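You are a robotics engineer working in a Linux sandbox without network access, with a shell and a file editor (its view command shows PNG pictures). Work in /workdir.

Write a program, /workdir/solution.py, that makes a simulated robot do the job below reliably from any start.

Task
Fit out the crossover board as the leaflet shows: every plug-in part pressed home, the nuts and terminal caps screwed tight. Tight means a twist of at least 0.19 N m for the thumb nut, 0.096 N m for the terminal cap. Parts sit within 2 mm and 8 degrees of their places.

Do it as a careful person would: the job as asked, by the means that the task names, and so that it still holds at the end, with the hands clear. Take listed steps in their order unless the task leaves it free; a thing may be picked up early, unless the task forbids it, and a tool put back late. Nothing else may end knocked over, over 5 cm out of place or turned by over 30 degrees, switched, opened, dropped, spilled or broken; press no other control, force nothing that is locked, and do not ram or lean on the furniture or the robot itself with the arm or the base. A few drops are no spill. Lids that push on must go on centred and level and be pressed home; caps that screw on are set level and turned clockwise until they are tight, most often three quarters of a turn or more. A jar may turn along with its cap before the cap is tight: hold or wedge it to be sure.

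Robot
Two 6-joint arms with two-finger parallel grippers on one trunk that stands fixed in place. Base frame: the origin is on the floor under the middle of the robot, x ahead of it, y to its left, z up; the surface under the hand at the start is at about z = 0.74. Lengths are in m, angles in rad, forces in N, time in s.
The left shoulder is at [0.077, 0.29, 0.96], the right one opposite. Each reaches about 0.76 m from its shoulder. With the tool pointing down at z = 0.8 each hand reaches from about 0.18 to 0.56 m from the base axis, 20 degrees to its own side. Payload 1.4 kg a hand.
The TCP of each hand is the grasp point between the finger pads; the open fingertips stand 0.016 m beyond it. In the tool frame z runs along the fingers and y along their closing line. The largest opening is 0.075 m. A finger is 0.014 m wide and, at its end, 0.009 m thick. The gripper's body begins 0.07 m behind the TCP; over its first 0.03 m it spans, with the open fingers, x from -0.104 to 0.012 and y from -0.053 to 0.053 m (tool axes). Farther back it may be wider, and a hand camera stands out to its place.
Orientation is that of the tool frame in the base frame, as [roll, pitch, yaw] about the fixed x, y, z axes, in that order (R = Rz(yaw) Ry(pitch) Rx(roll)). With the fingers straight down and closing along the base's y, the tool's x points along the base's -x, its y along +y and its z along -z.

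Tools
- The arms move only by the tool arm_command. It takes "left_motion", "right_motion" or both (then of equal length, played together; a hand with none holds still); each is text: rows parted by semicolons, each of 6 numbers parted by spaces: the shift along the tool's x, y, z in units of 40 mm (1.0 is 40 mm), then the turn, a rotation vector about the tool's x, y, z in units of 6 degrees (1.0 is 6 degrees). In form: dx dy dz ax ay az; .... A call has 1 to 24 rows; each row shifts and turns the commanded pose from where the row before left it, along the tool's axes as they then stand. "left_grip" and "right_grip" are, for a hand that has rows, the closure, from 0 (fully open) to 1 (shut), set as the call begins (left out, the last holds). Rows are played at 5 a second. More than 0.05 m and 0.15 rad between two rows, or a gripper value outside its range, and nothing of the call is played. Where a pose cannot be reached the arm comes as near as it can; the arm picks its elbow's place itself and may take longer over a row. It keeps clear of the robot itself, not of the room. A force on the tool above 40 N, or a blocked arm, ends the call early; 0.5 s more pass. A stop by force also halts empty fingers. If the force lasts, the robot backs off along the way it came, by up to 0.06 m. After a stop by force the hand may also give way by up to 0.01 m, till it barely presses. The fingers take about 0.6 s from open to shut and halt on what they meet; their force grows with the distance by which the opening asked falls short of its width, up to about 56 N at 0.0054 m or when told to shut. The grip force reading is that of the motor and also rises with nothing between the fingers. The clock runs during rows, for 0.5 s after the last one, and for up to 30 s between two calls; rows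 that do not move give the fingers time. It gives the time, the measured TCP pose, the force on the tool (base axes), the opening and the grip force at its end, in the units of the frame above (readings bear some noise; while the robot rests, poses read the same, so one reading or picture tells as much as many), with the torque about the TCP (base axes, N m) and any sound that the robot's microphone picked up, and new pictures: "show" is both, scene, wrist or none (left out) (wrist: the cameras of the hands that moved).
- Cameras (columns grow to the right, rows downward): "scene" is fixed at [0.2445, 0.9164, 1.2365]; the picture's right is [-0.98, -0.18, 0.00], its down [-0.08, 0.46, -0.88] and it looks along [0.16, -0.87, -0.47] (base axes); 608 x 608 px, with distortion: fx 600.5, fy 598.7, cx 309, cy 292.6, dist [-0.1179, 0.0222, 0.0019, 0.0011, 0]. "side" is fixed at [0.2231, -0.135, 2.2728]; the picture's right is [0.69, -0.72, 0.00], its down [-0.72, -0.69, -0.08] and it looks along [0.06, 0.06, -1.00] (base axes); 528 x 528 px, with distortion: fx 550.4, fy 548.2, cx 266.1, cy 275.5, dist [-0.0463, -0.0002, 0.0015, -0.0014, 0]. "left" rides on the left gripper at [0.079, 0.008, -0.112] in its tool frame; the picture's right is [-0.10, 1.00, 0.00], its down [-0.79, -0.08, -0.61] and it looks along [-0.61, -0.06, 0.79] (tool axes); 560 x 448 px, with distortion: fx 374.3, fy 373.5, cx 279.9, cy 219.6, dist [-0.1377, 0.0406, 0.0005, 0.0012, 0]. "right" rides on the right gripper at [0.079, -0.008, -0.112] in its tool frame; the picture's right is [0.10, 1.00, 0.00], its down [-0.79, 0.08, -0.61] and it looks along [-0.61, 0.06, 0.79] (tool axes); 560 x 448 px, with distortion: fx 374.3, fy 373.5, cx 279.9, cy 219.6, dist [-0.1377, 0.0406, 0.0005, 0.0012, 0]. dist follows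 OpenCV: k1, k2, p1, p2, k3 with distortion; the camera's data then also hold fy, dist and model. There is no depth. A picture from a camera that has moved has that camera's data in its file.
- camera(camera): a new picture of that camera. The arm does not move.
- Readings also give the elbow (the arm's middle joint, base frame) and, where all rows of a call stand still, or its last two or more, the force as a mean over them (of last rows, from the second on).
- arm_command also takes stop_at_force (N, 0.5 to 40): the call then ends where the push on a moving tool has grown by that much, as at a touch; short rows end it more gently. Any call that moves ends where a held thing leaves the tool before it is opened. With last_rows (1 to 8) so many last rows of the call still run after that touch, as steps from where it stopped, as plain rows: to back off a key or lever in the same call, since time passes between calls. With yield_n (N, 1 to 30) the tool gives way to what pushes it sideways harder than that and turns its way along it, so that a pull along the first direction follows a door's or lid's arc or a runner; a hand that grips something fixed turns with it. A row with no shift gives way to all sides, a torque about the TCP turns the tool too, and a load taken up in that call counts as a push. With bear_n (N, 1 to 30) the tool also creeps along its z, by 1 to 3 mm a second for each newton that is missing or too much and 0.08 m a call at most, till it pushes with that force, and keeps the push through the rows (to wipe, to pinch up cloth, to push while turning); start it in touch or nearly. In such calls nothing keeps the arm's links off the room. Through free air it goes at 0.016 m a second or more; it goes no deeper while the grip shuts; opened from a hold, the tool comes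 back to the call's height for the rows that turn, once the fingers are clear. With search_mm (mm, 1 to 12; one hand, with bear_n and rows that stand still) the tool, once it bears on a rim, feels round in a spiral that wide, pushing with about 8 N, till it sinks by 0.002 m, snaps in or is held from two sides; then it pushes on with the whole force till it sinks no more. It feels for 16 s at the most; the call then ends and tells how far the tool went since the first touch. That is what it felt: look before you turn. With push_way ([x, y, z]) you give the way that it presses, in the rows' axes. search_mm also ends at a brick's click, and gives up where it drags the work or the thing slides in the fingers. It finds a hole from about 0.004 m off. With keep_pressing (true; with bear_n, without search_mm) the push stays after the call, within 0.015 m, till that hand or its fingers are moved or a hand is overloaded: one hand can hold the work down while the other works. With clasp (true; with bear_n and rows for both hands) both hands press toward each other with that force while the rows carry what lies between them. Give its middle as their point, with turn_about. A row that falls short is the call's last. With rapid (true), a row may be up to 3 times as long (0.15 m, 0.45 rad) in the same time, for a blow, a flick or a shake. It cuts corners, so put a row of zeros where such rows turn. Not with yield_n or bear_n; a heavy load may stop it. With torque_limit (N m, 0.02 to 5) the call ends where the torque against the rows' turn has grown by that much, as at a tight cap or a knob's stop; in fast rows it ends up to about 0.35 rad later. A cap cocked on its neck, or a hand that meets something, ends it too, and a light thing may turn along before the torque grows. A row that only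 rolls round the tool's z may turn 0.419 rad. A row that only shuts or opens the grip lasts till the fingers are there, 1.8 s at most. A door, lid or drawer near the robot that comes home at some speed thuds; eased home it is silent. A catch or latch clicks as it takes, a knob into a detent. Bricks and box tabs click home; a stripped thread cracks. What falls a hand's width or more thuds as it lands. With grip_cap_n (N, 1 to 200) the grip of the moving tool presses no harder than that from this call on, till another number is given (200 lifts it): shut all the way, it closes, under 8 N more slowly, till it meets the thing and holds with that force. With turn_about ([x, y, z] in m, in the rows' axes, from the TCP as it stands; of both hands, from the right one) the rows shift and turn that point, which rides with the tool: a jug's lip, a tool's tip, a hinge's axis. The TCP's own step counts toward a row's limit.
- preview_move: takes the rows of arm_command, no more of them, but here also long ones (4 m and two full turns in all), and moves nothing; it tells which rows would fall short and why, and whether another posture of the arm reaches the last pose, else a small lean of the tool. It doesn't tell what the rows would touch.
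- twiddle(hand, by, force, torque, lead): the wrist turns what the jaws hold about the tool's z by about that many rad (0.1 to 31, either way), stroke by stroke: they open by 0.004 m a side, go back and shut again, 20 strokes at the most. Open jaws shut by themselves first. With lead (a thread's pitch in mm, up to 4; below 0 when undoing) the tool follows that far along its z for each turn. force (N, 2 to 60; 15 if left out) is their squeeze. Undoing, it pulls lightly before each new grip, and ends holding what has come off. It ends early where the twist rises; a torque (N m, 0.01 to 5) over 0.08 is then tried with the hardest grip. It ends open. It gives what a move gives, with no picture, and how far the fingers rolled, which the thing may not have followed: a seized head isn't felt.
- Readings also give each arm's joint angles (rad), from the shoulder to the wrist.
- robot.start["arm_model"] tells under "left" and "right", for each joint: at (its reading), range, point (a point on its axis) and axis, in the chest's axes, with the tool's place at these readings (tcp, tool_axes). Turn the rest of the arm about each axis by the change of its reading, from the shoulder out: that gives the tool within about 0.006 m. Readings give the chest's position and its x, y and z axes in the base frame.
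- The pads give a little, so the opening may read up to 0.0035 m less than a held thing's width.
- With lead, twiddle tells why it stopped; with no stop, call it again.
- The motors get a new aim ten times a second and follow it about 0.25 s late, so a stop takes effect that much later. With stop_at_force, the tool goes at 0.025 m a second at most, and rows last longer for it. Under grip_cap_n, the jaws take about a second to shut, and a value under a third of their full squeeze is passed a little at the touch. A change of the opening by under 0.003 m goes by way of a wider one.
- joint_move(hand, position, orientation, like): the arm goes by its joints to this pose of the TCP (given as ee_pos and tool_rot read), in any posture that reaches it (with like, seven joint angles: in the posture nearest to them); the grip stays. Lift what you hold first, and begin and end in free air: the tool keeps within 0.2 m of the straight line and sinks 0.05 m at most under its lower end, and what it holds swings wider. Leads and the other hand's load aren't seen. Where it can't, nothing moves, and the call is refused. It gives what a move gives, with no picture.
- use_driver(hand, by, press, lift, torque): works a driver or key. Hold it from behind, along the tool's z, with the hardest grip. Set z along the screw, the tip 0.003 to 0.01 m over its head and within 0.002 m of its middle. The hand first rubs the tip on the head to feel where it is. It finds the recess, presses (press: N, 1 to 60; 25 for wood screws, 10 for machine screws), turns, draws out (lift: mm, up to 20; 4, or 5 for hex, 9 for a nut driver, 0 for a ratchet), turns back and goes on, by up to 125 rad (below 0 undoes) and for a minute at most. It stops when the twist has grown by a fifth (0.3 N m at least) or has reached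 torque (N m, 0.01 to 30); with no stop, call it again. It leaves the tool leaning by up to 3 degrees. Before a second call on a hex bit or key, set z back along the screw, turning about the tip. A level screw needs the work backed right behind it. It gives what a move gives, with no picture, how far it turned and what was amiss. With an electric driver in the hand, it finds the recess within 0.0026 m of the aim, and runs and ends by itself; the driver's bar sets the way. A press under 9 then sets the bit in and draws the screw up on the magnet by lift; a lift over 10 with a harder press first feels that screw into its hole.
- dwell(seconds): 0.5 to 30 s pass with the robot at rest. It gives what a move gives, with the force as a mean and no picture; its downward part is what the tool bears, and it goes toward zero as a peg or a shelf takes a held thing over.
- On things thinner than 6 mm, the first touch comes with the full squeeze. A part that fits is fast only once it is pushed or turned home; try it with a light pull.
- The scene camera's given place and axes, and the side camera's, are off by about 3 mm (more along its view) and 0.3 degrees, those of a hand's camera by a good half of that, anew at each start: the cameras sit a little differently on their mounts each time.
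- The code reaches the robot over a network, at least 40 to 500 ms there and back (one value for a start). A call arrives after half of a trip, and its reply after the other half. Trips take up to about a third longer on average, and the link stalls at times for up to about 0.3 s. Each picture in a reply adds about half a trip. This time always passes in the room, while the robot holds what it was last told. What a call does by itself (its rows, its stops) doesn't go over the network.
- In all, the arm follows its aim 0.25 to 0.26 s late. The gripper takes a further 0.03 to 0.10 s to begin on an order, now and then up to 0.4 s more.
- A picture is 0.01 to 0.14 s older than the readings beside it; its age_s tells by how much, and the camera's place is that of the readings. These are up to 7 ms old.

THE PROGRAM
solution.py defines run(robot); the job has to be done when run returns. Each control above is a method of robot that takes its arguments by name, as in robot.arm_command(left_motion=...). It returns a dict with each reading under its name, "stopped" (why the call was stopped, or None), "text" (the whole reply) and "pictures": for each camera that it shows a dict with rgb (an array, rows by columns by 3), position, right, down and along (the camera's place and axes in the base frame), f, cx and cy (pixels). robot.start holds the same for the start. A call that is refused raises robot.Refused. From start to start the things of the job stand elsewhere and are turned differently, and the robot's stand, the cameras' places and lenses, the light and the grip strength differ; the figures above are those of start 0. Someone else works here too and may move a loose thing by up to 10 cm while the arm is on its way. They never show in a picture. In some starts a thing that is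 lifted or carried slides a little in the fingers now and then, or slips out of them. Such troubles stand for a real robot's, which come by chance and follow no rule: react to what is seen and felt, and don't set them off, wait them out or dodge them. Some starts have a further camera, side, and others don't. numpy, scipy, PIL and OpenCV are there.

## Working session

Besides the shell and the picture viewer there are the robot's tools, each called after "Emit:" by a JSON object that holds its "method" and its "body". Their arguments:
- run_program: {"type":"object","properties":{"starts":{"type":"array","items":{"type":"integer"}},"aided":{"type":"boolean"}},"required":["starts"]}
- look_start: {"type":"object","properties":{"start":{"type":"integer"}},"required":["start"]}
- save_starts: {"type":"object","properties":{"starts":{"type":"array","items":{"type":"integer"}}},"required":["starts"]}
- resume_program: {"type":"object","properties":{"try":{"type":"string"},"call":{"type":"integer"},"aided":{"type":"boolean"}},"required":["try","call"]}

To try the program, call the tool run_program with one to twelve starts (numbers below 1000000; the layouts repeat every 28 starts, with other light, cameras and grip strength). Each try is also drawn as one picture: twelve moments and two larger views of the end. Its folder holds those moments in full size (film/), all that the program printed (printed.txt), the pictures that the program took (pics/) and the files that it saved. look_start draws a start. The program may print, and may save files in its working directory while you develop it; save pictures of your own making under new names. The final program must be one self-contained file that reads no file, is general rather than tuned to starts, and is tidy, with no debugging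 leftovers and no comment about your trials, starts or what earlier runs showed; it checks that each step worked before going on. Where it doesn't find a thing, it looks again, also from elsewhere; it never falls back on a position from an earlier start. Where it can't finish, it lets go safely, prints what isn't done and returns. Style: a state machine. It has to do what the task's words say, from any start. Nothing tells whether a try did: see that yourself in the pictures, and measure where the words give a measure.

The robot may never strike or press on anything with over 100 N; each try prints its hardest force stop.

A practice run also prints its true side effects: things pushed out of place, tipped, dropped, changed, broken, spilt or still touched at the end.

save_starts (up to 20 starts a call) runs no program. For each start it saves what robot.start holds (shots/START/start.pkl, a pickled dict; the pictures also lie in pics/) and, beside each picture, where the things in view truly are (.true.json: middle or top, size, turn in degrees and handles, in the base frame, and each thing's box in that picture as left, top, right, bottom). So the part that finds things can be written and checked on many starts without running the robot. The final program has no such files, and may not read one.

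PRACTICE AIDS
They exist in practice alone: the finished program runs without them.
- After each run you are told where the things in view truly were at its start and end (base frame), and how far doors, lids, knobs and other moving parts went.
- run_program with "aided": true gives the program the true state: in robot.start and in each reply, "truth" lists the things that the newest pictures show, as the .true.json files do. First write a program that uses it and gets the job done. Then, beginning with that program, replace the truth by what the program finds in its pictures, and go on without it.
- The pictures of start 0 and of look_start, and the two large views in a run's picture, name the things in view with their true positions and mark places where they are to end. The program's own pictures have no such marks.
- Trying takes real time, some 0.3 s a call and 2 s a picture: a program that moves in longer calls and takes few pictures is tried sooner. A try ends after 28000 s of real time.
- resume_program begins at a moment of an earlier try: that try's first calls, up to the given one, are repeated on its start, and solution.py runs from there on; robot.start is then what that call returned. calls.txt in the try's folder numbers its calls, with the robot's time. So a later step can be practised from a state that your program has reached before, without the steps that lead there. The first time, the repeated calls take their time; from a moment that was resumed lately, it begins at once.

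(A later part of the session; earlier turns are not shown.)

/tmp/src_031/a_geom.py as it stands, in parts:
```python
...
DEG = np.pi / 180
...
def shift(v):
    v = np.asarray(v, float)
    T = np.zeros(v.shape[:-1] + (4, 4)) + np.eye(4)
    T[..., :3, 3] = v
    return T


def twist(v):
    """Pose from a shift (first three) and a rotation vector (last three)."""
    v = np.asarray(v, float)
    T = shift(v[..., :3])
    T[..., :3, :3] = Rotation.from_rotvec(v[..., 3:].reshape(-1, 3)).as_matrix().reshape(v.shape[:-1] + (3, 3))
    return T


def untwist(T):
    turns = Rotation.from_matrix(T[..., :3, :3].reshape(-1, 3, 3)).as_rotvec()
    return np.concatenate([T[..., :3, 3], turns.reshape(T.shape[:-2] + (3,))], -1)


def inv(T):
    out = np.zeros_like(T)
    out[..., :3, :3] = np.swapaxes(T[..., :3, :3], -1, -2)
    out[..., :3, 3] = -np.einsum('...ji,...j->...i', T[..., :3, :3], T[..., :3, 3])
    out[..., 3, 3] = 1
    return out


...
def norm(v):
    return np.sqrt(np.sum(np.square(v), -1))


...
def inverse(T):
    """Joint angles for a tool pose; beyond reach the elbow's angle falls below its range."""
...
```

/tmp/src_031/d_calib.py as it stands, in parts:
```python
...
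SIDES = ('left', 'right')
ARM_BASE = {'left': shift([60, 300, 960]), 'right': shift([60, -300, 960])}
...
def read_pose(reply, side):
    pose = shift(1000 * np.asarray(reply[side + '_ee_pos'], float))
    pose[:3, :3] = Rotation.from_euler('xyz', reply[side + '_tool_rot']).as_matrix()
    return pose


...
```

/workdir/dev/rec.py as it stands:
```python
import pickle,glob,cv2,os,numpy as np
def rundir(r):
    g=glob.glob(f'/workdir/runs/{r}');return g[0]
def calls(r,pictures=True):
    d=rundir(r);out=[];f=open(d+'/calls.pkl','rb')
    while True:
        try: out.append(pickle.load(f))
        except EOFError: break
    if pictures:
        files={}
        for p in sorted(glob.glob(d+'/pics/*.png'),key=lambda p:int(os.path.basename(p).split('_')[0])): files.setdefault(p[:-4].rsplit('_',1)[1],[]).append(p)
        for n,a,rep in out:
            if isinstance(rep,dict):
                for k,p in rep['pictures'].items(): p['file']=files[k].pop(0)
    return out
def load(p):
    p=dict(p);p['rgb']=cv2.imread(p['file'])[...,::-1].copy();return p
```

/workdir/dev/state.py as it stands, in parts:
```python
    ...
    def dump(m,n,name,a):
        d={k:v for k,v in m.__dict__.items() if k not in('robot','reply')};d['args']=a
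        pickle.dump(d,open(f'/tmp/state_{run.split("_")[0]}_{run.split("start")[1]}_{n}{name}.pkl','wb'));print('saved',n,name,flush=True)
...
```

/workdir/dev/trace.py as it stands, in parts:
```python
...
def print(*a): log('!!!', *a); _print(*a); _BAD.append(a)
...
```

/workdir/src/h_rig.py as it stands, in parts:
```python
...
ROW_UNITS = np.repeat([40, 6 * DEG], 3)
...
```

```bash
cd /workdir && python - <<'E'
import sys;sys.path[:0]=['/workdir/dev','/workdir/src']
from hold import *
import glob,os
np.set_printoptions(precision=3,suppress=True,linewidth=200)
C=[c for c in calls('033_start6') if isinstance(c[2],dict)]
for n in (721,722,723,736):
    name,a,r=C[n];print(n,a);print('\n'.join(l for l in r['text'].splitlines() if not l.startswith(('left','chest'))))
for run in sorted(os.path.basename(p) for p in glob.glob('/workdir/runs/03[1-3]_*')):
    C=[c for c in calls(run) if isinstance(c[2],dict)]
    for n,(name,a,r) in enumerate(C):
        if r.get('stopped') and 'blocked' in r['stopped']:
            side='right' if 'right hand' in r['stopped'] else 'left'
            print(run,n,r['stopped'][:36],len(a[side+'_motion'].split(';')),np.array(r[side+'_joint angles']),r[side+'_wrist_force'],r[side+'_wrist_torque'])
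E
```

```text
721 {'show': 'none', 'right_motion': '0.054113 -0.123062 0.221718 0.235880 0.041008 -0.077236;0.038490 0.021940 0.258791 0.150668 -0.012456 -0.062887;0.019148 0.013093 0.129217 0.075563 -0.006287 -0.030704;0.000000 0.000000 0.000000 0.000000 0.000000 0.000000'}
clock: 1881.2
right_ee_pos: [0.3969, 0.1336, 0.9743]
right_tool_rot: [2.087, 0.926, 2.592]
right_wrist_force: [0.8, -1.0, 0.6]
right_wrist_torque: [-0.01, 0.07, 0.04]
right_grip_width: 0.0208
right_grasp_force: 0.0
right_joint angles: [0.967, 0.358, 0.0, 1.97, -0.436, 1.927, 0.695]
right_elbow: [0.1229, -0.2061, 1.2089]
right joints allow a turn about the tool's z of: [1.222, -2.793]
722 {'show': 'none', 'right_motion': '0.045062 0.045128 -0.000451 -0.004257 0.004815 0.039625;-0.000000 0.000000 0.000000 0.000000 0.000000 0.000000'}
clock: 1882.4
right_ee_pos: [0.3961, 0.1349, 0.9722]
right_tool_rot: [2.094, 0.927, 2.597]
right_wrist_force: [0.4, -1.5, -0.1]
right_wrist_torque: [-0.04, -0.01, -0.02]
right_grip_width: 0.0208
right_grasp_force: 0.1
right_joint angles: [0.972, 0.365, 0.0, 1.969, -0.436, 1.93, 0.696]
right_elbow: [0.1249, -0.2053, 1.2065]
right joints allow a turn about the tool's z of: [1.222, -2.793]
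723 {'show': 'none', 'right_motion': '-0.066800 0.071328 -0.040057 -0.025706 -0.028062 0.018341;0.000000 -0.000000 0.000000 0.000000 0.000000 0.000000'}
clock: 1884.0
right_ee_pos: [0.3959, 0.1352, 0.9728]
right_tool_rot: [2.096, 0.927, 2.597]
right_wrist_force: [0.6, 0.7, -0.4]
right_wrist_torque: [-0.03, 0.0, 0.0]
right_grip_width: 0.0208
right_grasp_force: 0.0
right_joint angles: [0.972, 0.363, 0.0, 1.965, -0.431, 1.93, 0.695]
right_elbow: [0.1249, -0.2053, 1.2065]
right joints allow a turn about the tool's z of: [1.222, -2.793]
stops so far: 1
stopped in row 2 (right hand): the arm was blocked; the commanded pose is now the measured one
736 {'show': 'none', 'right_motion': '0.009322 0.030806 -0.180240 0.006880 0.008572 0.034680;-0.003408 0.026938 -0.229057 0.013628 0.013340 0.016686;-0.002601 0.026582 -0.229054 0.014165 0.013806 0.017017;-0.001753 0.026189 -0.229052 0.014725 0.014291 0.017333;-0.000496 0.012890 -0.114530 0.007579 0.007333 0.008779;0.000000 0.000000 0.000000 0.000000 0.000000 0.000000'}
clock: 1909.2
right_ee_pos: [0.289, 0.1143, 0.9462]
right_tool_rot: [1.859, 0.352, 2.141]
right_wrist_force: [0.0, -0.8, -0.6]
right_wrist_torque: [-0.02, -0.01, 0.01]
right_grip_width: 0.0212
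right_grasp_force: 0.1
right_joint angles: [1.232, 0.244, 0.0, 2.384, -0.691, 2.3, 1.456]
right_elbow: [0.0877, -0.2209, 1.2167]
right joints allow a turn about the tool's z of: [0.524, -3.491]
stops so far: 3
stopped in row 6 (right hand): the arm was blocked; the commanded pose is now the measured one
031_start10 606 stopped in row 5 (right hand): the a 5 [ 1.019  1.141  0.     0.855  0.607  1.241 -0.442] [1.1, -0.5, 2.8] [0.0, -0.02, 0.01]
031_start10 620 stopped in row 5 (right hand): the a 5 [ 1.023  1.134  0.     0.869  0.597  1.244 -0.447] [0.1, 0.5, 3.1] [-0.06, 0.03, -0.01]
031_start10 631 stopped in row 5 (right hand): the a 5 [ 1.021  1.143  0.     0.848  0.614  1.241 -0.447] [1.1, -0.2, 1.8] [0.07, 0.0, -0.02]
032_start10 738 stopped in row 5 (right hand): the a 5 [ 1.101  0.993  0.     1.176  0.391  1.269 -0.356] [0.2, -0.2, 3.2] [-0.05, 0.02, 0.04]
033_start6 723 stopped in row 2 (right hand): the a 2 [ 0.972  0.363  0.     1.965 -0.431  1.93   0.695] [0.6, 0.7, -0.4] [-0.03, 0.0, 0.0]
033_start6 734 stopped in row 2 (right hand): the a 2 [ 1.161  0.372  0.     2.295 -0.763  2.241  1.41 ] [-0.3, 0.7, 0.2] [0.02, 0.02, 0.03]
033_start6 736 stopped in row 6 (right hand): the a 6 [ 1.232  0.244  0.     2.384 -0.691  2.3    1.456] [0.0, -0.8, -0.6] [-0.02, -0.01, 0.01]
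033_start6 890 stopped in row 2 (right hand): the a 2 [ 1.145  0.363  0.     2.286 -0.698  1.534 -1.625] [0.6, 0.6, -1.0] [0.02, -0.04, -0.02]
```

```bash
cd /workdir && cat > dev/t112.py <<'E'
import sys;sys.path[:0]=['/workdir/dev','/workdir/src']
from hold import *
import glob,os
np.set_printoptions(precision=1,suppress=True,linewidth=200)
R=[]
for run in sorted(os.path.basename(p) for p in glob.glob('/workdir/runs/03[1-3]_*')):
    C=[c for c in calls(run) if isinstance(c[2],dict)]
    cmd={s:read_pose(C[0][2],s) for s in SIDES};prev=C[0][2]
    for n,(name,a,r) in enumerate(C):
        if name=='joint_move':
            T=shift(1000*np.array(a['position']));T[:3,:3]=Rotation.from_euler('xyz',a['orientation']).as_matrix();cmd[a['hand']]=T
        if name=='arm_command':
            for s in SIDES:
                if s+'_motion' in a:
                    rows=np.array([[float(x) for x in row.split()] for row in a[s+'_motion'].split(';')])*ROW_UNITS
                    c0=cmd[s]
                    for row in rows: cmd[s]=cmd[s]@twist(row)
                    m=read_pose(r,s);e=untwist(inv(m)@cmd[s]);J=inverse(inv(ARM_BASE[s])@m);Jc=inverse(inv(ARM_BASE[s])@cmd[s])
                    mv=norm((m-read_pose(prev,s))[:3,3])
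                    bl=bool(r['stopped']) and 'blocked' in r['stopped'] and s in r['stopped']
                    R.append((run,n,s,bl,bool(r['stopped']),norm(e[:3]),norm(e[3:])/DEG,mv,J/DEG,(Jc-J)*1e3,norm(np.array(r[s+'_wrist_force'])),len(rows),r['clock']-prev['clock'],np.array(r[s+'_joint angles'])))
                    if r['stopped']: cmd[s]=m
        if 'clock' in r: prev=r
pickle.dump(R,open('/tmp/t112.pkl','wb'))
for x in R:
    if x[3]: print(*x[:3],np.array(x[5:8]),x[8],x[9],round(x[10],1),x[11],round(x[12],1))
far=[x for x in R if x[2]=='right' and x[8][0]>52];print(len(far),'right far');far=[x for x in R if x[2]=='left' and x[8][0]<-52];print(len(far),'left far')
for x in R:
    if x[0]=='033_start6' and x[2]=='right' and x[8][0]>52: print(*x[1:4],np.array(x[5:8]),x[8],x[9],round(x[10],1),x[11],round(x[12],1))
E
python dev/t112.py | cut -c1-190 | head -70
```

```text
031_start10 606 right [122.9  20.6   5.9] [ 58.4  65.4  48.9  34.9 -19.  -25.3] [  1.  123.8  48.4 183.8  46.1   0.7] 3.0 5 2.2
031_start10 620 right [124.4  20.7   5.8] [ 58.6  65.   49.9  34.1 -18.7 -25.6] [  3.  118.   60.9 180.   43.8   1.6] 3.1 5 2.1
031_start10 631 right [125.1  20.5   5.5] [ 58.5  65.5  48.8  35.  -18.9 -25.6] [  2.7 110.1  79.9 164.7  44.7   1.1] 2.1 5 2.1
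032_start10 738 right [124.3  20.6   6.5] [ 63.1  56.9  67.3  22.5 -17.2 -20.3] [  2.1 103.2  80.6 173.6  39.3   3.2] 3.2 5 2.2
033_start6 723 right [2.9 0.4 0.7] [ 55.7  20.8 112.6 -24.7  20.7  39.9] [ 2.  -0.4 -4.7 -0.3  0.2  2.5] 1.0 2 1.6
033_start6 734 right [2.2 0.2 1.2] [ 66.6  21.4 131.5 -43.8  38.4  80.8] [-5.3 -2.4  1.  -1.6 -4.4 -7.1] 0.8 2 1.6
033_start6 736 right [ 1.7  0.3 38. ] [ 70.6  14.  136.5 -39.6  41.8  83.4] [ 4.4 -3.4  3.1 -2.2  6.3  3.6] 1.0 6 2.5
033_start6 890 right [2.6 0.2 1.4] [ 65.6  20.8 131.  -39.9  -2.2 -93.2] [ 2.7  7.4 -1.  -4.9  0.8  3.6] 1.3 2 1.6
900 right far
401 left far
72 right False [ 1.7  0.8 47.1] [ 55.3  43.8 100.4  63.9  18.2  16.3] [ 1.8 -7.6  2.8 -5.   5.4  5.8] 1.9 9 2.8
559 right False [  2.    0.4 454.1] [ 70.4  -3.9 124.2  22.6  24.9 -82.9] [ 5.2 -3.5  3.2 -5.   1.  -0.1] 1.1 24 5.7
560 right False [2.  0.4 0.1] [ 70.4  -3.9 124.2  22.6  24.9 -82.9] [ 4.9 -3.5  2.8 -4.7  0.8 -0.4] 0.6 1 0.9
561 right False [ 3.9  0.5 27. ] [ 67.6  -0.5 126.2  16.5  23.2 -85.3] [ -3.8   4.4   9.  -11.4  -8.   -7.2] 1.6 4 2.0
562 right False [ 3.5  0.4 13.1] [ 66.4   1.3 127.   13.6  22.  -86.4] [  1.5   7.8   7.5 -12.7   2.8  -4.7] 0.5 4 1.6
563 right False [1.9 0.2 0.9] [ 66.4   1.4 127.   13.6  22.1 -86.4] [-1.7  6.6 -3.8 -4.1 -2.2 -5.8] 1.4 2 1.2
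564 right False [1.4 0.3 1.1] [ 66.3   1.6 126.7  13.9  22.  -86.5] [-0.5  4.4 -5.5  1.9 -1.2 -5.7] 1.1 2 1.1
565 right False [1.5 0.2 2.2] [ 66.3   1.6 126.2  14.3  21.9 -86.5] [ 0.1 -0.7 -3.4  1.1  1.2  0.7] 1.5 2 1.2
566 right False [1.8 0.2 7.6] [ 66.2   2.7 127.3  11.8  22.5 -86.9] [-2.1  4.2  2.1 -5.2  1.4  0.4] 0.4 3 1.4
567 right False [1.4 0.3 0.1] [ 66.2   2.7 127.3  11.8  22.5 -87. ] [-3.2  5.3 -6.1  3.7  0.1 -0.1] 1.8 2 1.1
568 right False [2.2 0.2 0.3] [ 66.2   2.7 127.2  12.1  22.4 -86.9] [-4.   6.  -8.7  3.3  0.5 -2.4] 0.8 2 1.2
569 right False [1.8 0.3 2.7] [ 66.2   2.8 126.6  12.4  22.4 -87. ] [-4.5  4.9 -4.8  2.4 -0.3 -2.1] 1.4 2 1.1
570 right False [1.8 0.2 1.3] [ 66.    2.8 126.5  12.8  22.3 -87. ] [-1.9  5.1 -3.3 -4.9  1.7 -2.4] 2.9 2 1.4
572 right False [ 4.7  0.8 25.3] [ 67.7  -1.4 125.3  19.1  23.  -85.2] [ 6.6 -5.1 -3.4 -4.3  6.9  1.8] 1.8 3 1.4
636 right False [  4.3   0.3 365.1] [ 83.2  23.9 104.6  13.7  46.5 -71. ] [-4.5 10.  -1.4 -8.8 -6.8 -1.8] 0.7 14 3.6
638 right False [ 2.7  0.4 26.5] [ 80.4  26.8 104.5   8.2  45.2 -74.3] [ -3.6   6.9 -10.   -1.3  -4.8   1.9] 2.0 4 2.3
639 right False [1.8 0.1 3.5] [ 80.2  26.8 104.    8.2  45.  -74.3] [-2.1 -2.6 -3.3  3.9 -2.4 -0.5] 0.7 2 1.2
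640 right False [2.2 0.3 1.3] [ 80.4  26.7 104.    8.6  45.  -74.1] [ -2.2  -7.7  11.2 -10.2   0.6  -3. ] 1.8 2 1.1
641 right False [1.3 0.5 2.1] [ 80.4  26.4 104.5   8.5  45.  -74.2] [ -1.   -5.6   8.8 -12.3   0.7   0.5] 1.1 2 1.2
642 right False [ 2.5  0.5 12.6] [ 79.3  28.3 103.8   6.8  44.6 -75.2] [ -3.9   4.5   0.4 -17.3  -1.6  -6.1] 2.3 5 1.8
643 right False [2.1 0.1 2.5] [ 79.2  28.2 103.9   6.   44.5 -75.5] [-4.7 -0.2 -1.2 -3.7 -2.9 -5. ] 1.2 2 1.2
644 right False [1.9 0.1 1.7] [ 79.1  28.1 104.4   5.5  44.6 -75.6] [-4.3 -3.2  0.2  0.7 -4.3 -4.9] 2.4 2 1.1
645 right False [2.8 0.2 5.5] [ 78.6  29.1 103.8   5.2  44.3 -75.8] [-4.8  6.8 -3.9 -6.9 -2.7 -8.5] 1.3 3 1.4
646 right False [2.2 0.2 1.4] [ 78.5  29.  103.9   5.   44.3 -76. ] [-5.3  0.   1.3 -7.4 -4.4 -9.5] 2.2 2 1.2
647 right False [2.4 0.3 0.6] [ 78.5  29.  103.8   5.3  44.3 -75.8] [ -5.3  -0.9   2.4 -11.1  -4.6 -12.5] 1.1 2 1.3
649 right False [ 3.5  0.5 25.4] [ 81.1  26.  104.1  10.3  45.3 -72.7] [ 1.7 -8.9  6.2 -2.2  8.4 -0.6] 1.4 4 1.6
719 right False [  2.3   0.5 107.6] [ 55.6  15.9 118.6 -27.4  18.5  39.9] [ 1.3 -4.   3.2 -6.9  1.   2.4] 1.4 21 5.0
721 right False [ 3.   0.3 21.6] [ 55.4  20.5 113.  -25.1  20.3  39.8] [-0.3  9.4 -4.9 -0.9  1.3 -3.5] 1.4 4 2.2
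722 right False [1.8 0.1 2.6] [ 55.6  20.8 112.8 -25.   20.6  39.8] [ 1.   6.7 -4.3 -2.3  1.   2.2] 1.6 2 1.2
723 right True [2.9 0.4 0.7] [ 55.7  20.8 112.6 -24.7  20.7  39.9] [ 2.  -0.4 -4.7 -0.3  0.2  2.5] 1.0 2 1.6
725 right False [ 2.6  0.3 36. ] [ 57.4  13.3 118.5 -22.9  22.1  40.7] [ 1.5 -9.9  4.9 10.   4.6  4.7] 1.8 5 1.9
729 right False [  5.4   0.4 107.5] [ 65.8   9.5 141.  -54.7  33.1  29.8] [  6.6  10.9  11.5 -19.3  12.   -0.8] 1.6 17 5.1
731 right False [ 3.2  0.3 51.8] [ 68.9  17.  135.2 -41.9  40.   82.2] [ 3.6  6.6  3.7 -5.7  6.3  1. ] 0.9 10 3.7
732 right False [ 2.7  0.2 22.8] [ 66.7  20.9 131.5 -43.4  38.5  80.7] [-1.7 10.6 -8.3 -1.9 -0.1 -2.5] 1.7 4 2.0
733 right False [3.3 0.5 1.9] [ 66.7  21.3 131.5 -43.9  38.4  80.8] [-4.2  7.5 -2.8 -0.3 -1.7 -6.1] 3.0 2 1.2
734 right True [2.2 0.2 1.2] [ 66.6  21.4 131.5 -43.8  38.4  80.8] [-5.3 -2.4  1.  -1.6 -4.4 -7.1] 0.8 2 1.6
736 right True [ 1.7  0.3 38. ] [ 70.6  14.  136.5 -39.6  41.8  83.4] [ 4.4 -3.4  3.1 -2.2  6.3  3.6] 1.0 6 2.5
744 right False [  2.4   0.4 230.1] [ 69.6  15.2 142.6 -40.7  38.8 -88. ] [-6.6  3.3 -1.6  2.2 -5.7 -6. ] 0.9 19 4.6
745 right False [ 1.4  0.3 25.5] [ 66.4  20.1 139.2 -43.3  36.4 -89.5] [-3.8  2.4 -0.8 -1.3 -2.4 -6. ] 2.2 4 2.0
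746 right False [2.  0.3 0.5] [ 66.4  20.  139.1 -43.1  36.5 -89.4] [-5.2 -2.4  6.7 -6.8 -5.4 -8.1] 1.8 2 1.1
747 right False [1.9 0.3 1.2] [ 66.3  19.9 139.3 -43.1  36.4 -89.5] [ -4.2  -3.    9.1 -10.7  -4.8  -8.3] 1.3 2 1.2
748 right False [ 2.   0.4 11.1] [ 65.5  22.7 137.6 -44.9  35.9 -90.3] [-6.3  2.2 -1.9 -3.1 -9.8 -8.6] 1.0 4 1.6
749 right False [2.  0.4 0.8] [ 65.3  22.6 137.7 -44.9  35.7 -90.3] [ -7.1   0.2   3.5  -7.2  -9.5 -11.4] 1.6 2 1.2
750 right False [1.4 0.4 1.3] [ 65.1  22.7 137.7 -45.   35.5 -90.4] [ -4.5  -1.4   6.8  -8.4  -7.  -10.3] 0.9 2 1.1
751 right False [2.2 0.1 6.2] [ 64.8  23.9 136.5 -45.2  35.1 -91.1] [ -6.3   5.9  -0.4 -10.   -7.1  -4.8] 1.1 3 1.4
752 right False [2.3 0.3 2.9] [ 64.5  23.9 136.7 -45.9  35.  -91.5] [-6.3  1.2  4.9 -6.2 -9.6  0.1] 1.1 2 1.2
753 right False [3.5 0.4 1.6] [ 64.5  24.2 136.9 -46.7  35.  -91.5] [-5.5 -0.2 10.8 -7.4 -9.6 -1.4] 1.1 2 1.1
754 right False [2.5 0.2 3.5] [ 64.6  24.4 137.5 -47.3  35.1 -91.5] [-4.2 -1.5  8.3 -5.5 -5.6  0.8] 1.0 2 1.2
755 right False [2.6 0.2 0.5] [ 64.5  24.3 137.6 -47.5  35.  -91.5] [-3.3 -0.7  7.1 -2.4 -4.   0.8] 1.5 2 1.3
757 right False [ 3.1  0.3 24.4] [ 67.3  19.4 140.9 -44.3  37.6 -89.3] [ -0.8 -15.4   9.1   2.3  -4.9  -0.6] 1.0 3 1.4
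759 right False [  5.6   0.5 100.9] [ 55.8  36.4  91.   31.9  -3.9 -31.9] [ 0.7  8.2  7.1 -8.  -4.6  1.3] 3.1 15 3.7
761 right False [ 9.4  1.  18.9] [ 55.9  38.   92.9  28.3  -4.4 -31.8] [-1.  13.6  9.9 -5.3 -2.5 -2.1] 3.4 14 4.1
762 right False [52.   8.1 10. ] [ 56.1  39.   93.5  27.1  -4.8 -31.7] [-2.8 67.3 38.1 35.6  3.6 -2.8] 13.5 5 1.7
763 right False [7.4 1.  4.2] [ 56.   38.6  93.4  27.3  -4.3 -31.9] [ 1.2 11.   5.7 -2.4 -8.4  4.4] 2.8 5 1.8
764 right False [0.9 0.2 0.9] [ 56.   38.6  93.3  27.4  -4.2 -32. ] [ 0.5  0.8  0.8 -2.3 -2.6  0.8] 1.2 5 1.8
765 right False [0.2 0.  0.2] [ 56.   38.6  93.4  27.4  -4.2 -32. ] [-0.4  0.4 -0.7  0.3 -0.1 -0.4] 0.6 2 1.2
766 right False [ 4.7  0.7 36.6] [ 55.2  34.1  91.8  33.6  -4.3 -32.5] [-1.9 -9.6 -0.9  0.4 -1.9 -6.1] 2.0 5 1.7
778 right False [  4.1   1.  364.6] [ 56.5 -32.4 159.1  -2.8   8.3 -86.9] [  9.6   7.8   9.3 -24.8  -2.8  -5.5] 0.7 24 5.6
779 right False [ 2.7  0.3 36.8] [ 54.7 -19.  159.  -16.2   5.8 -88.6] [  6.   10.6  -3.3 -10.2   1.9   4.6] 1.2 5 2.2
780 right False [2.7 0.3 1.4] [ 54.9 -18.6 158.8 -16.5   5.9 -88.3] [ 6.8  5.8 -3.  -6.8  2.4  3.3] 0.6 2 1.1
```

```bash
cd /workdir; wc -l src/*.py; cat src/h_rig.py
```

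```text
   135 src/a_geom.py
   144 src/b_model.py
   280 src/c_view.py
   104 src/d_calib.py
    87 src/e_hand.py
   271 src/f_fit.py
    86 src/f_paint.py
    76 src/g_space.py
   274 src/h_rig.py
   193 src/i_move.py
   368 src/j_grasp.py
   258 src/k_see.py
   247 src/l_work.py
   163 src/m_fit.py
   215 src/n_main.py
  2901 total
from g_space import *
import re


# ----------------------------------------------------------------- the arms

STICTION = np.array([3.0, 7.0, 5.0, 4.0, 4.5, 4.5]) * 1e-3
STIFFNESS = np.array([80, 80, 80, 10, 10, 10.0])
ROW_UNITS = np.repeat([40, 6 * DEG], 3)
ROW_SHIFT, ROW_TURN = 42.0, 0.135


class Trouble(Exception):
    """A step did not work out."""


class Arm:
    """One arm: its readings, the aim that its motors hold, and what it carries.

    Adrift means that the controller has changed the aim by itself, so that it is only roughly known; the record of it
    also wanders a little with each move since the arm was last anchored."""

    def __init__(self, side, calibration, reply):
        self.side, self.calibration = side, calibration
        self.joints = self.aim = inverse(inv(ARM_BASE[side]) @ read_pose(reply, side))
        self.heading = self.sense = np.zeros(6)
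        self.trim = np.eye(4)
        self.load = self.clear_opening = None
        self.adrift, self.moves = False, 0
        self.read(reply)

    def read(self, reply):
        joints = inverse(inv(ARM_BASE[self.side]) @ read_pose(reply, self.side))
        self.sense = np.clip(self.sense + self.heading * np.abs(joints - self.joints) / 0.003, -1, 1)
        self.joints, self.readings = joints, list(reply[self.side + '_joint angles'])
        self.opening = 1000 * reply[self.side + '_grip_width']
        self.squeeze = reply[self.side + '_grasp_force']
        self.force = np.array(reply.get(self.side + '_mean force', reply[self.side + '_wrist_force']), float)

    def aim_through(self, aims):
        """The rows of arm_command that take the motors through these aims."""
        aims = np.vstack([self.aim, aims])
        for step in np.diff(aims, axis=0):
            self.heading = np.where(np.abs(step) > 0.0005, np.sign(step), self.heading)
        self.aim, self.moves = aims[-1], self.moves + 1
        poses = forward(aims)
        rows = untwist(inv(poses[:-1]) @ poses[1:]) / ROW_UNITS
        return ';'.join(' '.join(f'{value:.6f}' for value in row) for row in rows)

    @property
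    def pose(self):
        return self.calibration.tool(self.side, self.joints, self.sense) @ self.trim

    @property
    def has_lost_load(self):
        return bool(self.load) and self.opening < 4

    @property
    def mount(self):
        return self.calibration.arms[self.side]['mount']

    @property
    def hand(self):
        return Hand(self.pose, self.opening)

    def solve(self, pose):
        return self.calibration.joints(self.side, pose @ inv(self.trim))

    def tool(self, joints):
        return self.calibration.tool(self.side, joints)

    @property
    def foot(self):
        return self.calibration.arms[self.side]['foot']

    def posture(self, joints):
        """The angles that the joints truly have at these readings."""
        return inverse(inv(self.foot) @ self.tool(joints))

    def leeway(self, joints):
        """How far the joints keep from the ends of their ranges, both as read and truly."""
        return np.minimum(joint_room(joints), joint_room(self.posture(joints)) + 0.02)

    def links(self, joints):
        return place_balls(self.foot, link_balls(self.posture(joints)))

    def balls(self, joints, opening=None):
        """The whole arm, with what it carries, as balls."""
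        hand = hand_balls(self.opening if opening is None else opening)
        if self.load:
            hand = np.vstack([hand, place_balls(self.load.in_hand, part_balls(self.load.kind))])
        return np.concatenate([self.links(joints), place_balls(self.tool(joints), hand)], -2)

    @staticmethod
    def spares_itself(joints):
        """Whether the hand keeps clear of its own arm, and the wrist of the arm's base."""
        links = link_balls(joints)
        return ((ball_gaps(place_balls(forward(joints), BODY_BALLS[[0, 2, -1]]), links[:, :6]) > 5)
                & (links[:, 6, 0] * np.cos(joints[:, 0]) + links[:, 6, 1] * np.sin(joints[:, 0]) > 90))

    def can_take(self, joints, room=0.05):
        """Whether the joints are in range, with the hand clear of its own arm."""
        fine = joint_room(joints) > room
        fine[fine] = self.leeway(joints[fine]) > room
        fine[fine] = self.spares_itself(joints[fine])
        return fine

    def strain(self, joints, point, force, torque=(0, 0, 0)):
        """How far beyond the joints the motors have to aim for a force (N) at a point of the tool, and a torque (N m)."""
        poses = self.tool(joints[..., None, :] + 1e-4 * np.vstack([np.zeros(6), np.eye(6)])) @ shift(point)
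        moves = untwist(inv(poses[..., :1, :, :]) @ poses[..., 1:, :, :]) / 1e-4
        axes = np.swapaxes(poses[..., 0, :3, :3], -1, -2)
        wrench = np.concatenate([axes @ np.multiply(force, 1e-3)[..., None], axes @ np.asarray(torque, float)[..., None]], -2)
        return (moves @ wrench)[..., 0] / STIFFNESS

    def sag(self, joints):
        """How far beyond the joints the motors have to aim to bear what the hand holds."""
        if not (self.load and self.load.kind.weight):
            return 0 * joints
        return self.strain(joints, self.load.in_hand[:3, 3], self.load.kind.weight * EZ)

    @property
    def slack(self):
        """By how much friction, or a touch, keeps the joints from the aim."""
        return self.aim - self.joints - self.sag(self.joints)

    @property
    def overreach(self):
        """The part of the slack that friction cannot account for."""
        return self.slack - np.clip(self.slack, -2 * STICTION, 2 * STICTION)

    def aims(self, path):
        """Aims that draw the joints along the path in spite of their friction and their load."""
        slack, aims = self.slack - self.overreach, []
        for joints, step in zip(path, np.diff(np.vstack([self.joints, path]), axis=0)):
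            slack = np.clip(slack + 1.5 * step, np.minimum(slack, -STICTION), np.maximum(slack, STICTION))
            aims.append(joints + slack)
        return np.array(aims) + self.sag(path)


def pace(paths, speed=1.0):
    """Dense joint paths of any lengths as rows of one length that start and end gently."""
    fine = np.linspace(0, 1, 100)

    def at(path, shares):
        return np.stack([np.interp(shares, np.linspace(0, 1, len(path)), column) for column in path.T], -1)

    effort = 1e-6
    for path in paths.values():
        poses = forward(at(path, fine))
        steps = untwist(inv(poses[:-1]) @ poses[1:])
        effort = np.maximum(effort, np.maximum(norm(steps[:, :3]) / ROW_SHIFT, norm(steps[:, 3:]) / ROW_TURN))
    spent = np.concatenate([[0], np.cumsum(effort)])
    count = int(spent[-1] / speed * 1.1 + 1.7)
    weights = np.minimum(1, 0.5 * np.minimum(np.arange(count) + 1.2, count - np.arange(count)))
    shares = np.interp(np.cumsum(weights) / weights.sum() * spent[-1], spent, fine)
    return {key: at(path, shares) for key, path in paths.items()}


class Rig:
    """Both arms, moved and read in the board frame."""

    def __init__(self, robot):
        self.robot = robot
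        self.calibration = Calibration()
        self.sounds = []
        self.arms = [Arm(side, self.calibration, robot.start) for side in SIDES]

    def other(self, arm):
        return self.arms[1 - self.arms.index(arm)]

    def call(self, tool, **arguments):
        reply = getattr(self.robot, tool)(**arguments)
        for arm in self.arms:
            arm.read(reply)
        self.sounds += re.findall(r'\w+', ' '.join(re.findall('heard:(.*)', reply['text'])))
        return reply

    def play(self, aims, grips=None, hold=0, show='none', expected=(), **options):
        """Send the motors through the aims; grips are openings in mm. Only the expected reasons may end the move early."""
        aims = {arm: np.vstack([rows] + [rows[-1:]] * hold) for arm, rows in aims.items()}
        count = len(next(iter(aims.values())))
        for first in range(0, count, 24):
            arguments = {arm.side + '_grip': float(np.clip(1 - opening / OPEN, 0, 1)) for arm, opening in (grips or {}).items()}
            before = {arm: arm.aim for arm in aims}
            for arm, rows in aims.items():
                arguments[arm.side + '_motion'] = arm.aim_through(rows[first:first + 24])
            try:
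                reply = self.call('arm_command', show=show if first + 24 >= count else 'none', **arguments, **options)
            except self.robot.Refused as refusal:
                for arm in aims:
                    arm.aim = before[arm]
                raise Trouble(f'a move was refused: {refusal}')
            for arm in aims:
                arm.adrift |= f'{arm.side} hand out of reach' in reply['text']
            if reply['stopped']:
                for arm in aims:
                    arm.aim, arm.moves = arm.joints.copy(), np.inf
                if not any(reason in reply['stopped'] for reason in expected):
                    raise Trouble('a move was ' + reply['stopped'])
                break
        if any(arm.has_lost_load for arm in self.arms):
            raise Trouble('the part has slipped out of the fingers')
        return reply

    def anchor(self, arm):
        """Give an arm in free air a known aim again, if it needs that."""
        if arm.adrift or arm.moves > 8:
            aim = arm.joints + arm.sag(arm.joints)
            pose = ARM_BASE[arm.side] @ forward(aim)
            try:
                self.call('joint_move', hand=arm.side, position=(pose[:3, 3] / 1000).tolist(), like=arm.readings,
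                          orientation=Rotation.from_matrix(pose[:3, :3]).as_euler('xyz').tolist())
                arm.aim, arm.adrift, arm.moves = aim, False, 0
            except self.robot.Refused:
                arm.aim = arm.aim - arm.overreach * arm.adrift

    def follow(self, paths, speed=1.0, **options):
        """Move the arms together along joint paths."""
        rows = pace({arm: np.vstack([arm.joints + arm.overreach, arm.joints, path]) for arm, path in paths.items()}, speed)
        return self.play({arm: arm.aims(path) for arm, path in rows.items()}, **options)

    def press(self, arm, point, force, torque=(0, 0, 0), rows=3, **options):
        """Stay put, and build up a force at a point of the tool, and a torque."""
        goal = arm.joints + arm.strain(arm.joints, point, force, torque)
        return self.play({arm: np.linspace(arm.aim, goal, rows + 1)[1:]}, hold=2, expected=['blocked'], **options)

    def line(self, arm, pose):
        path = arm.solve(between(arm.pose, pose, 8))
        if arm.leeway(path).min() < -0.02:
            raise Trouble('a pose is out of reach')
        return path

    def slide(self, arm, pose, speed=0.3, **options):
        """Move the tool on a straight line."""
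        return self.follow({arm: self.line(arm, pose)}, speed, **options)

    def settle(self, arm, pose):
        """Nudge the fingertips, by a few mm at a time, to where the tool pose puts them; returns the miss that is left."""
        for allowed in (1, 1, 1.5, 3, np.inf):
            miss = apply(pose, FINGER_TIP * EZ) - apply(arm.pose, FINGER_TIP * EZ)
            if norm(miss) < allowed:
                return miss
            step = arm.solve(shift(0.8 * miss / max(norm(miss) / 4, 1)) @ arm.pose) - arm.solve(arm.pose)
            against = np.clip(arm.slack, -STICTION, STICTION) * (arm.slack * step < 0)
            self.play({arm: (arm.aim + step - against)[None]}, hold=1)

    def grip(self, arm, opening, **options):
        return self.play({arm: arm.aim[None]}, {arm: opening}, **options)

    def view(self, arm, picture):
        view = View(picture, arm.pose @ arm.mount)
        view.free = hand_mask(view, arm.mount, arm.opening + 2 * bool(arm.load))
        view.cover(np.vstack([arm.links(arm.joints)[:6], self.other(arm).balls(self.other(arm).joints)]))
        view.hands = [each.hand for each in self.arms]
        return view

    def learn(self, arm, view, solids):
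        """Look for the board in a fresh view; where it shows, improve the calibration and the view's pose."""
        calibration, side = self.calibration, arm.side
        if view.sees(view.project(PRINT_LINES[:, 2])).sum() < 14:
            return False
        found = track_board(view, solids, np.clip(2 * calibration.doubt(side, arm.joints), 1.5, 8))
        if found is None:
            return False
        pose, information = found[:2]
        calibration.add(side, arm.joints, arm.sense, pose, information)
        calibration.fit(1)
        expected = calibration.camera(side, arm.joints, arm.sense) @ PIVOT
        gain = np.linalg.solve(information + np.linalg.inv(3 * calibration.MISFIT), information)
        view.pose = expected @ twist(gain @ untwist(inv(expected) @ pose @ PIVOT)) @ inv(PIVOT)
        arm.trim = inv(calibration.tool(side, arm.joints, arm.sense)) @ view.pose @ inv(arm.mount)
        view.hands = [each.hand for each in self.arms]
        return True
```

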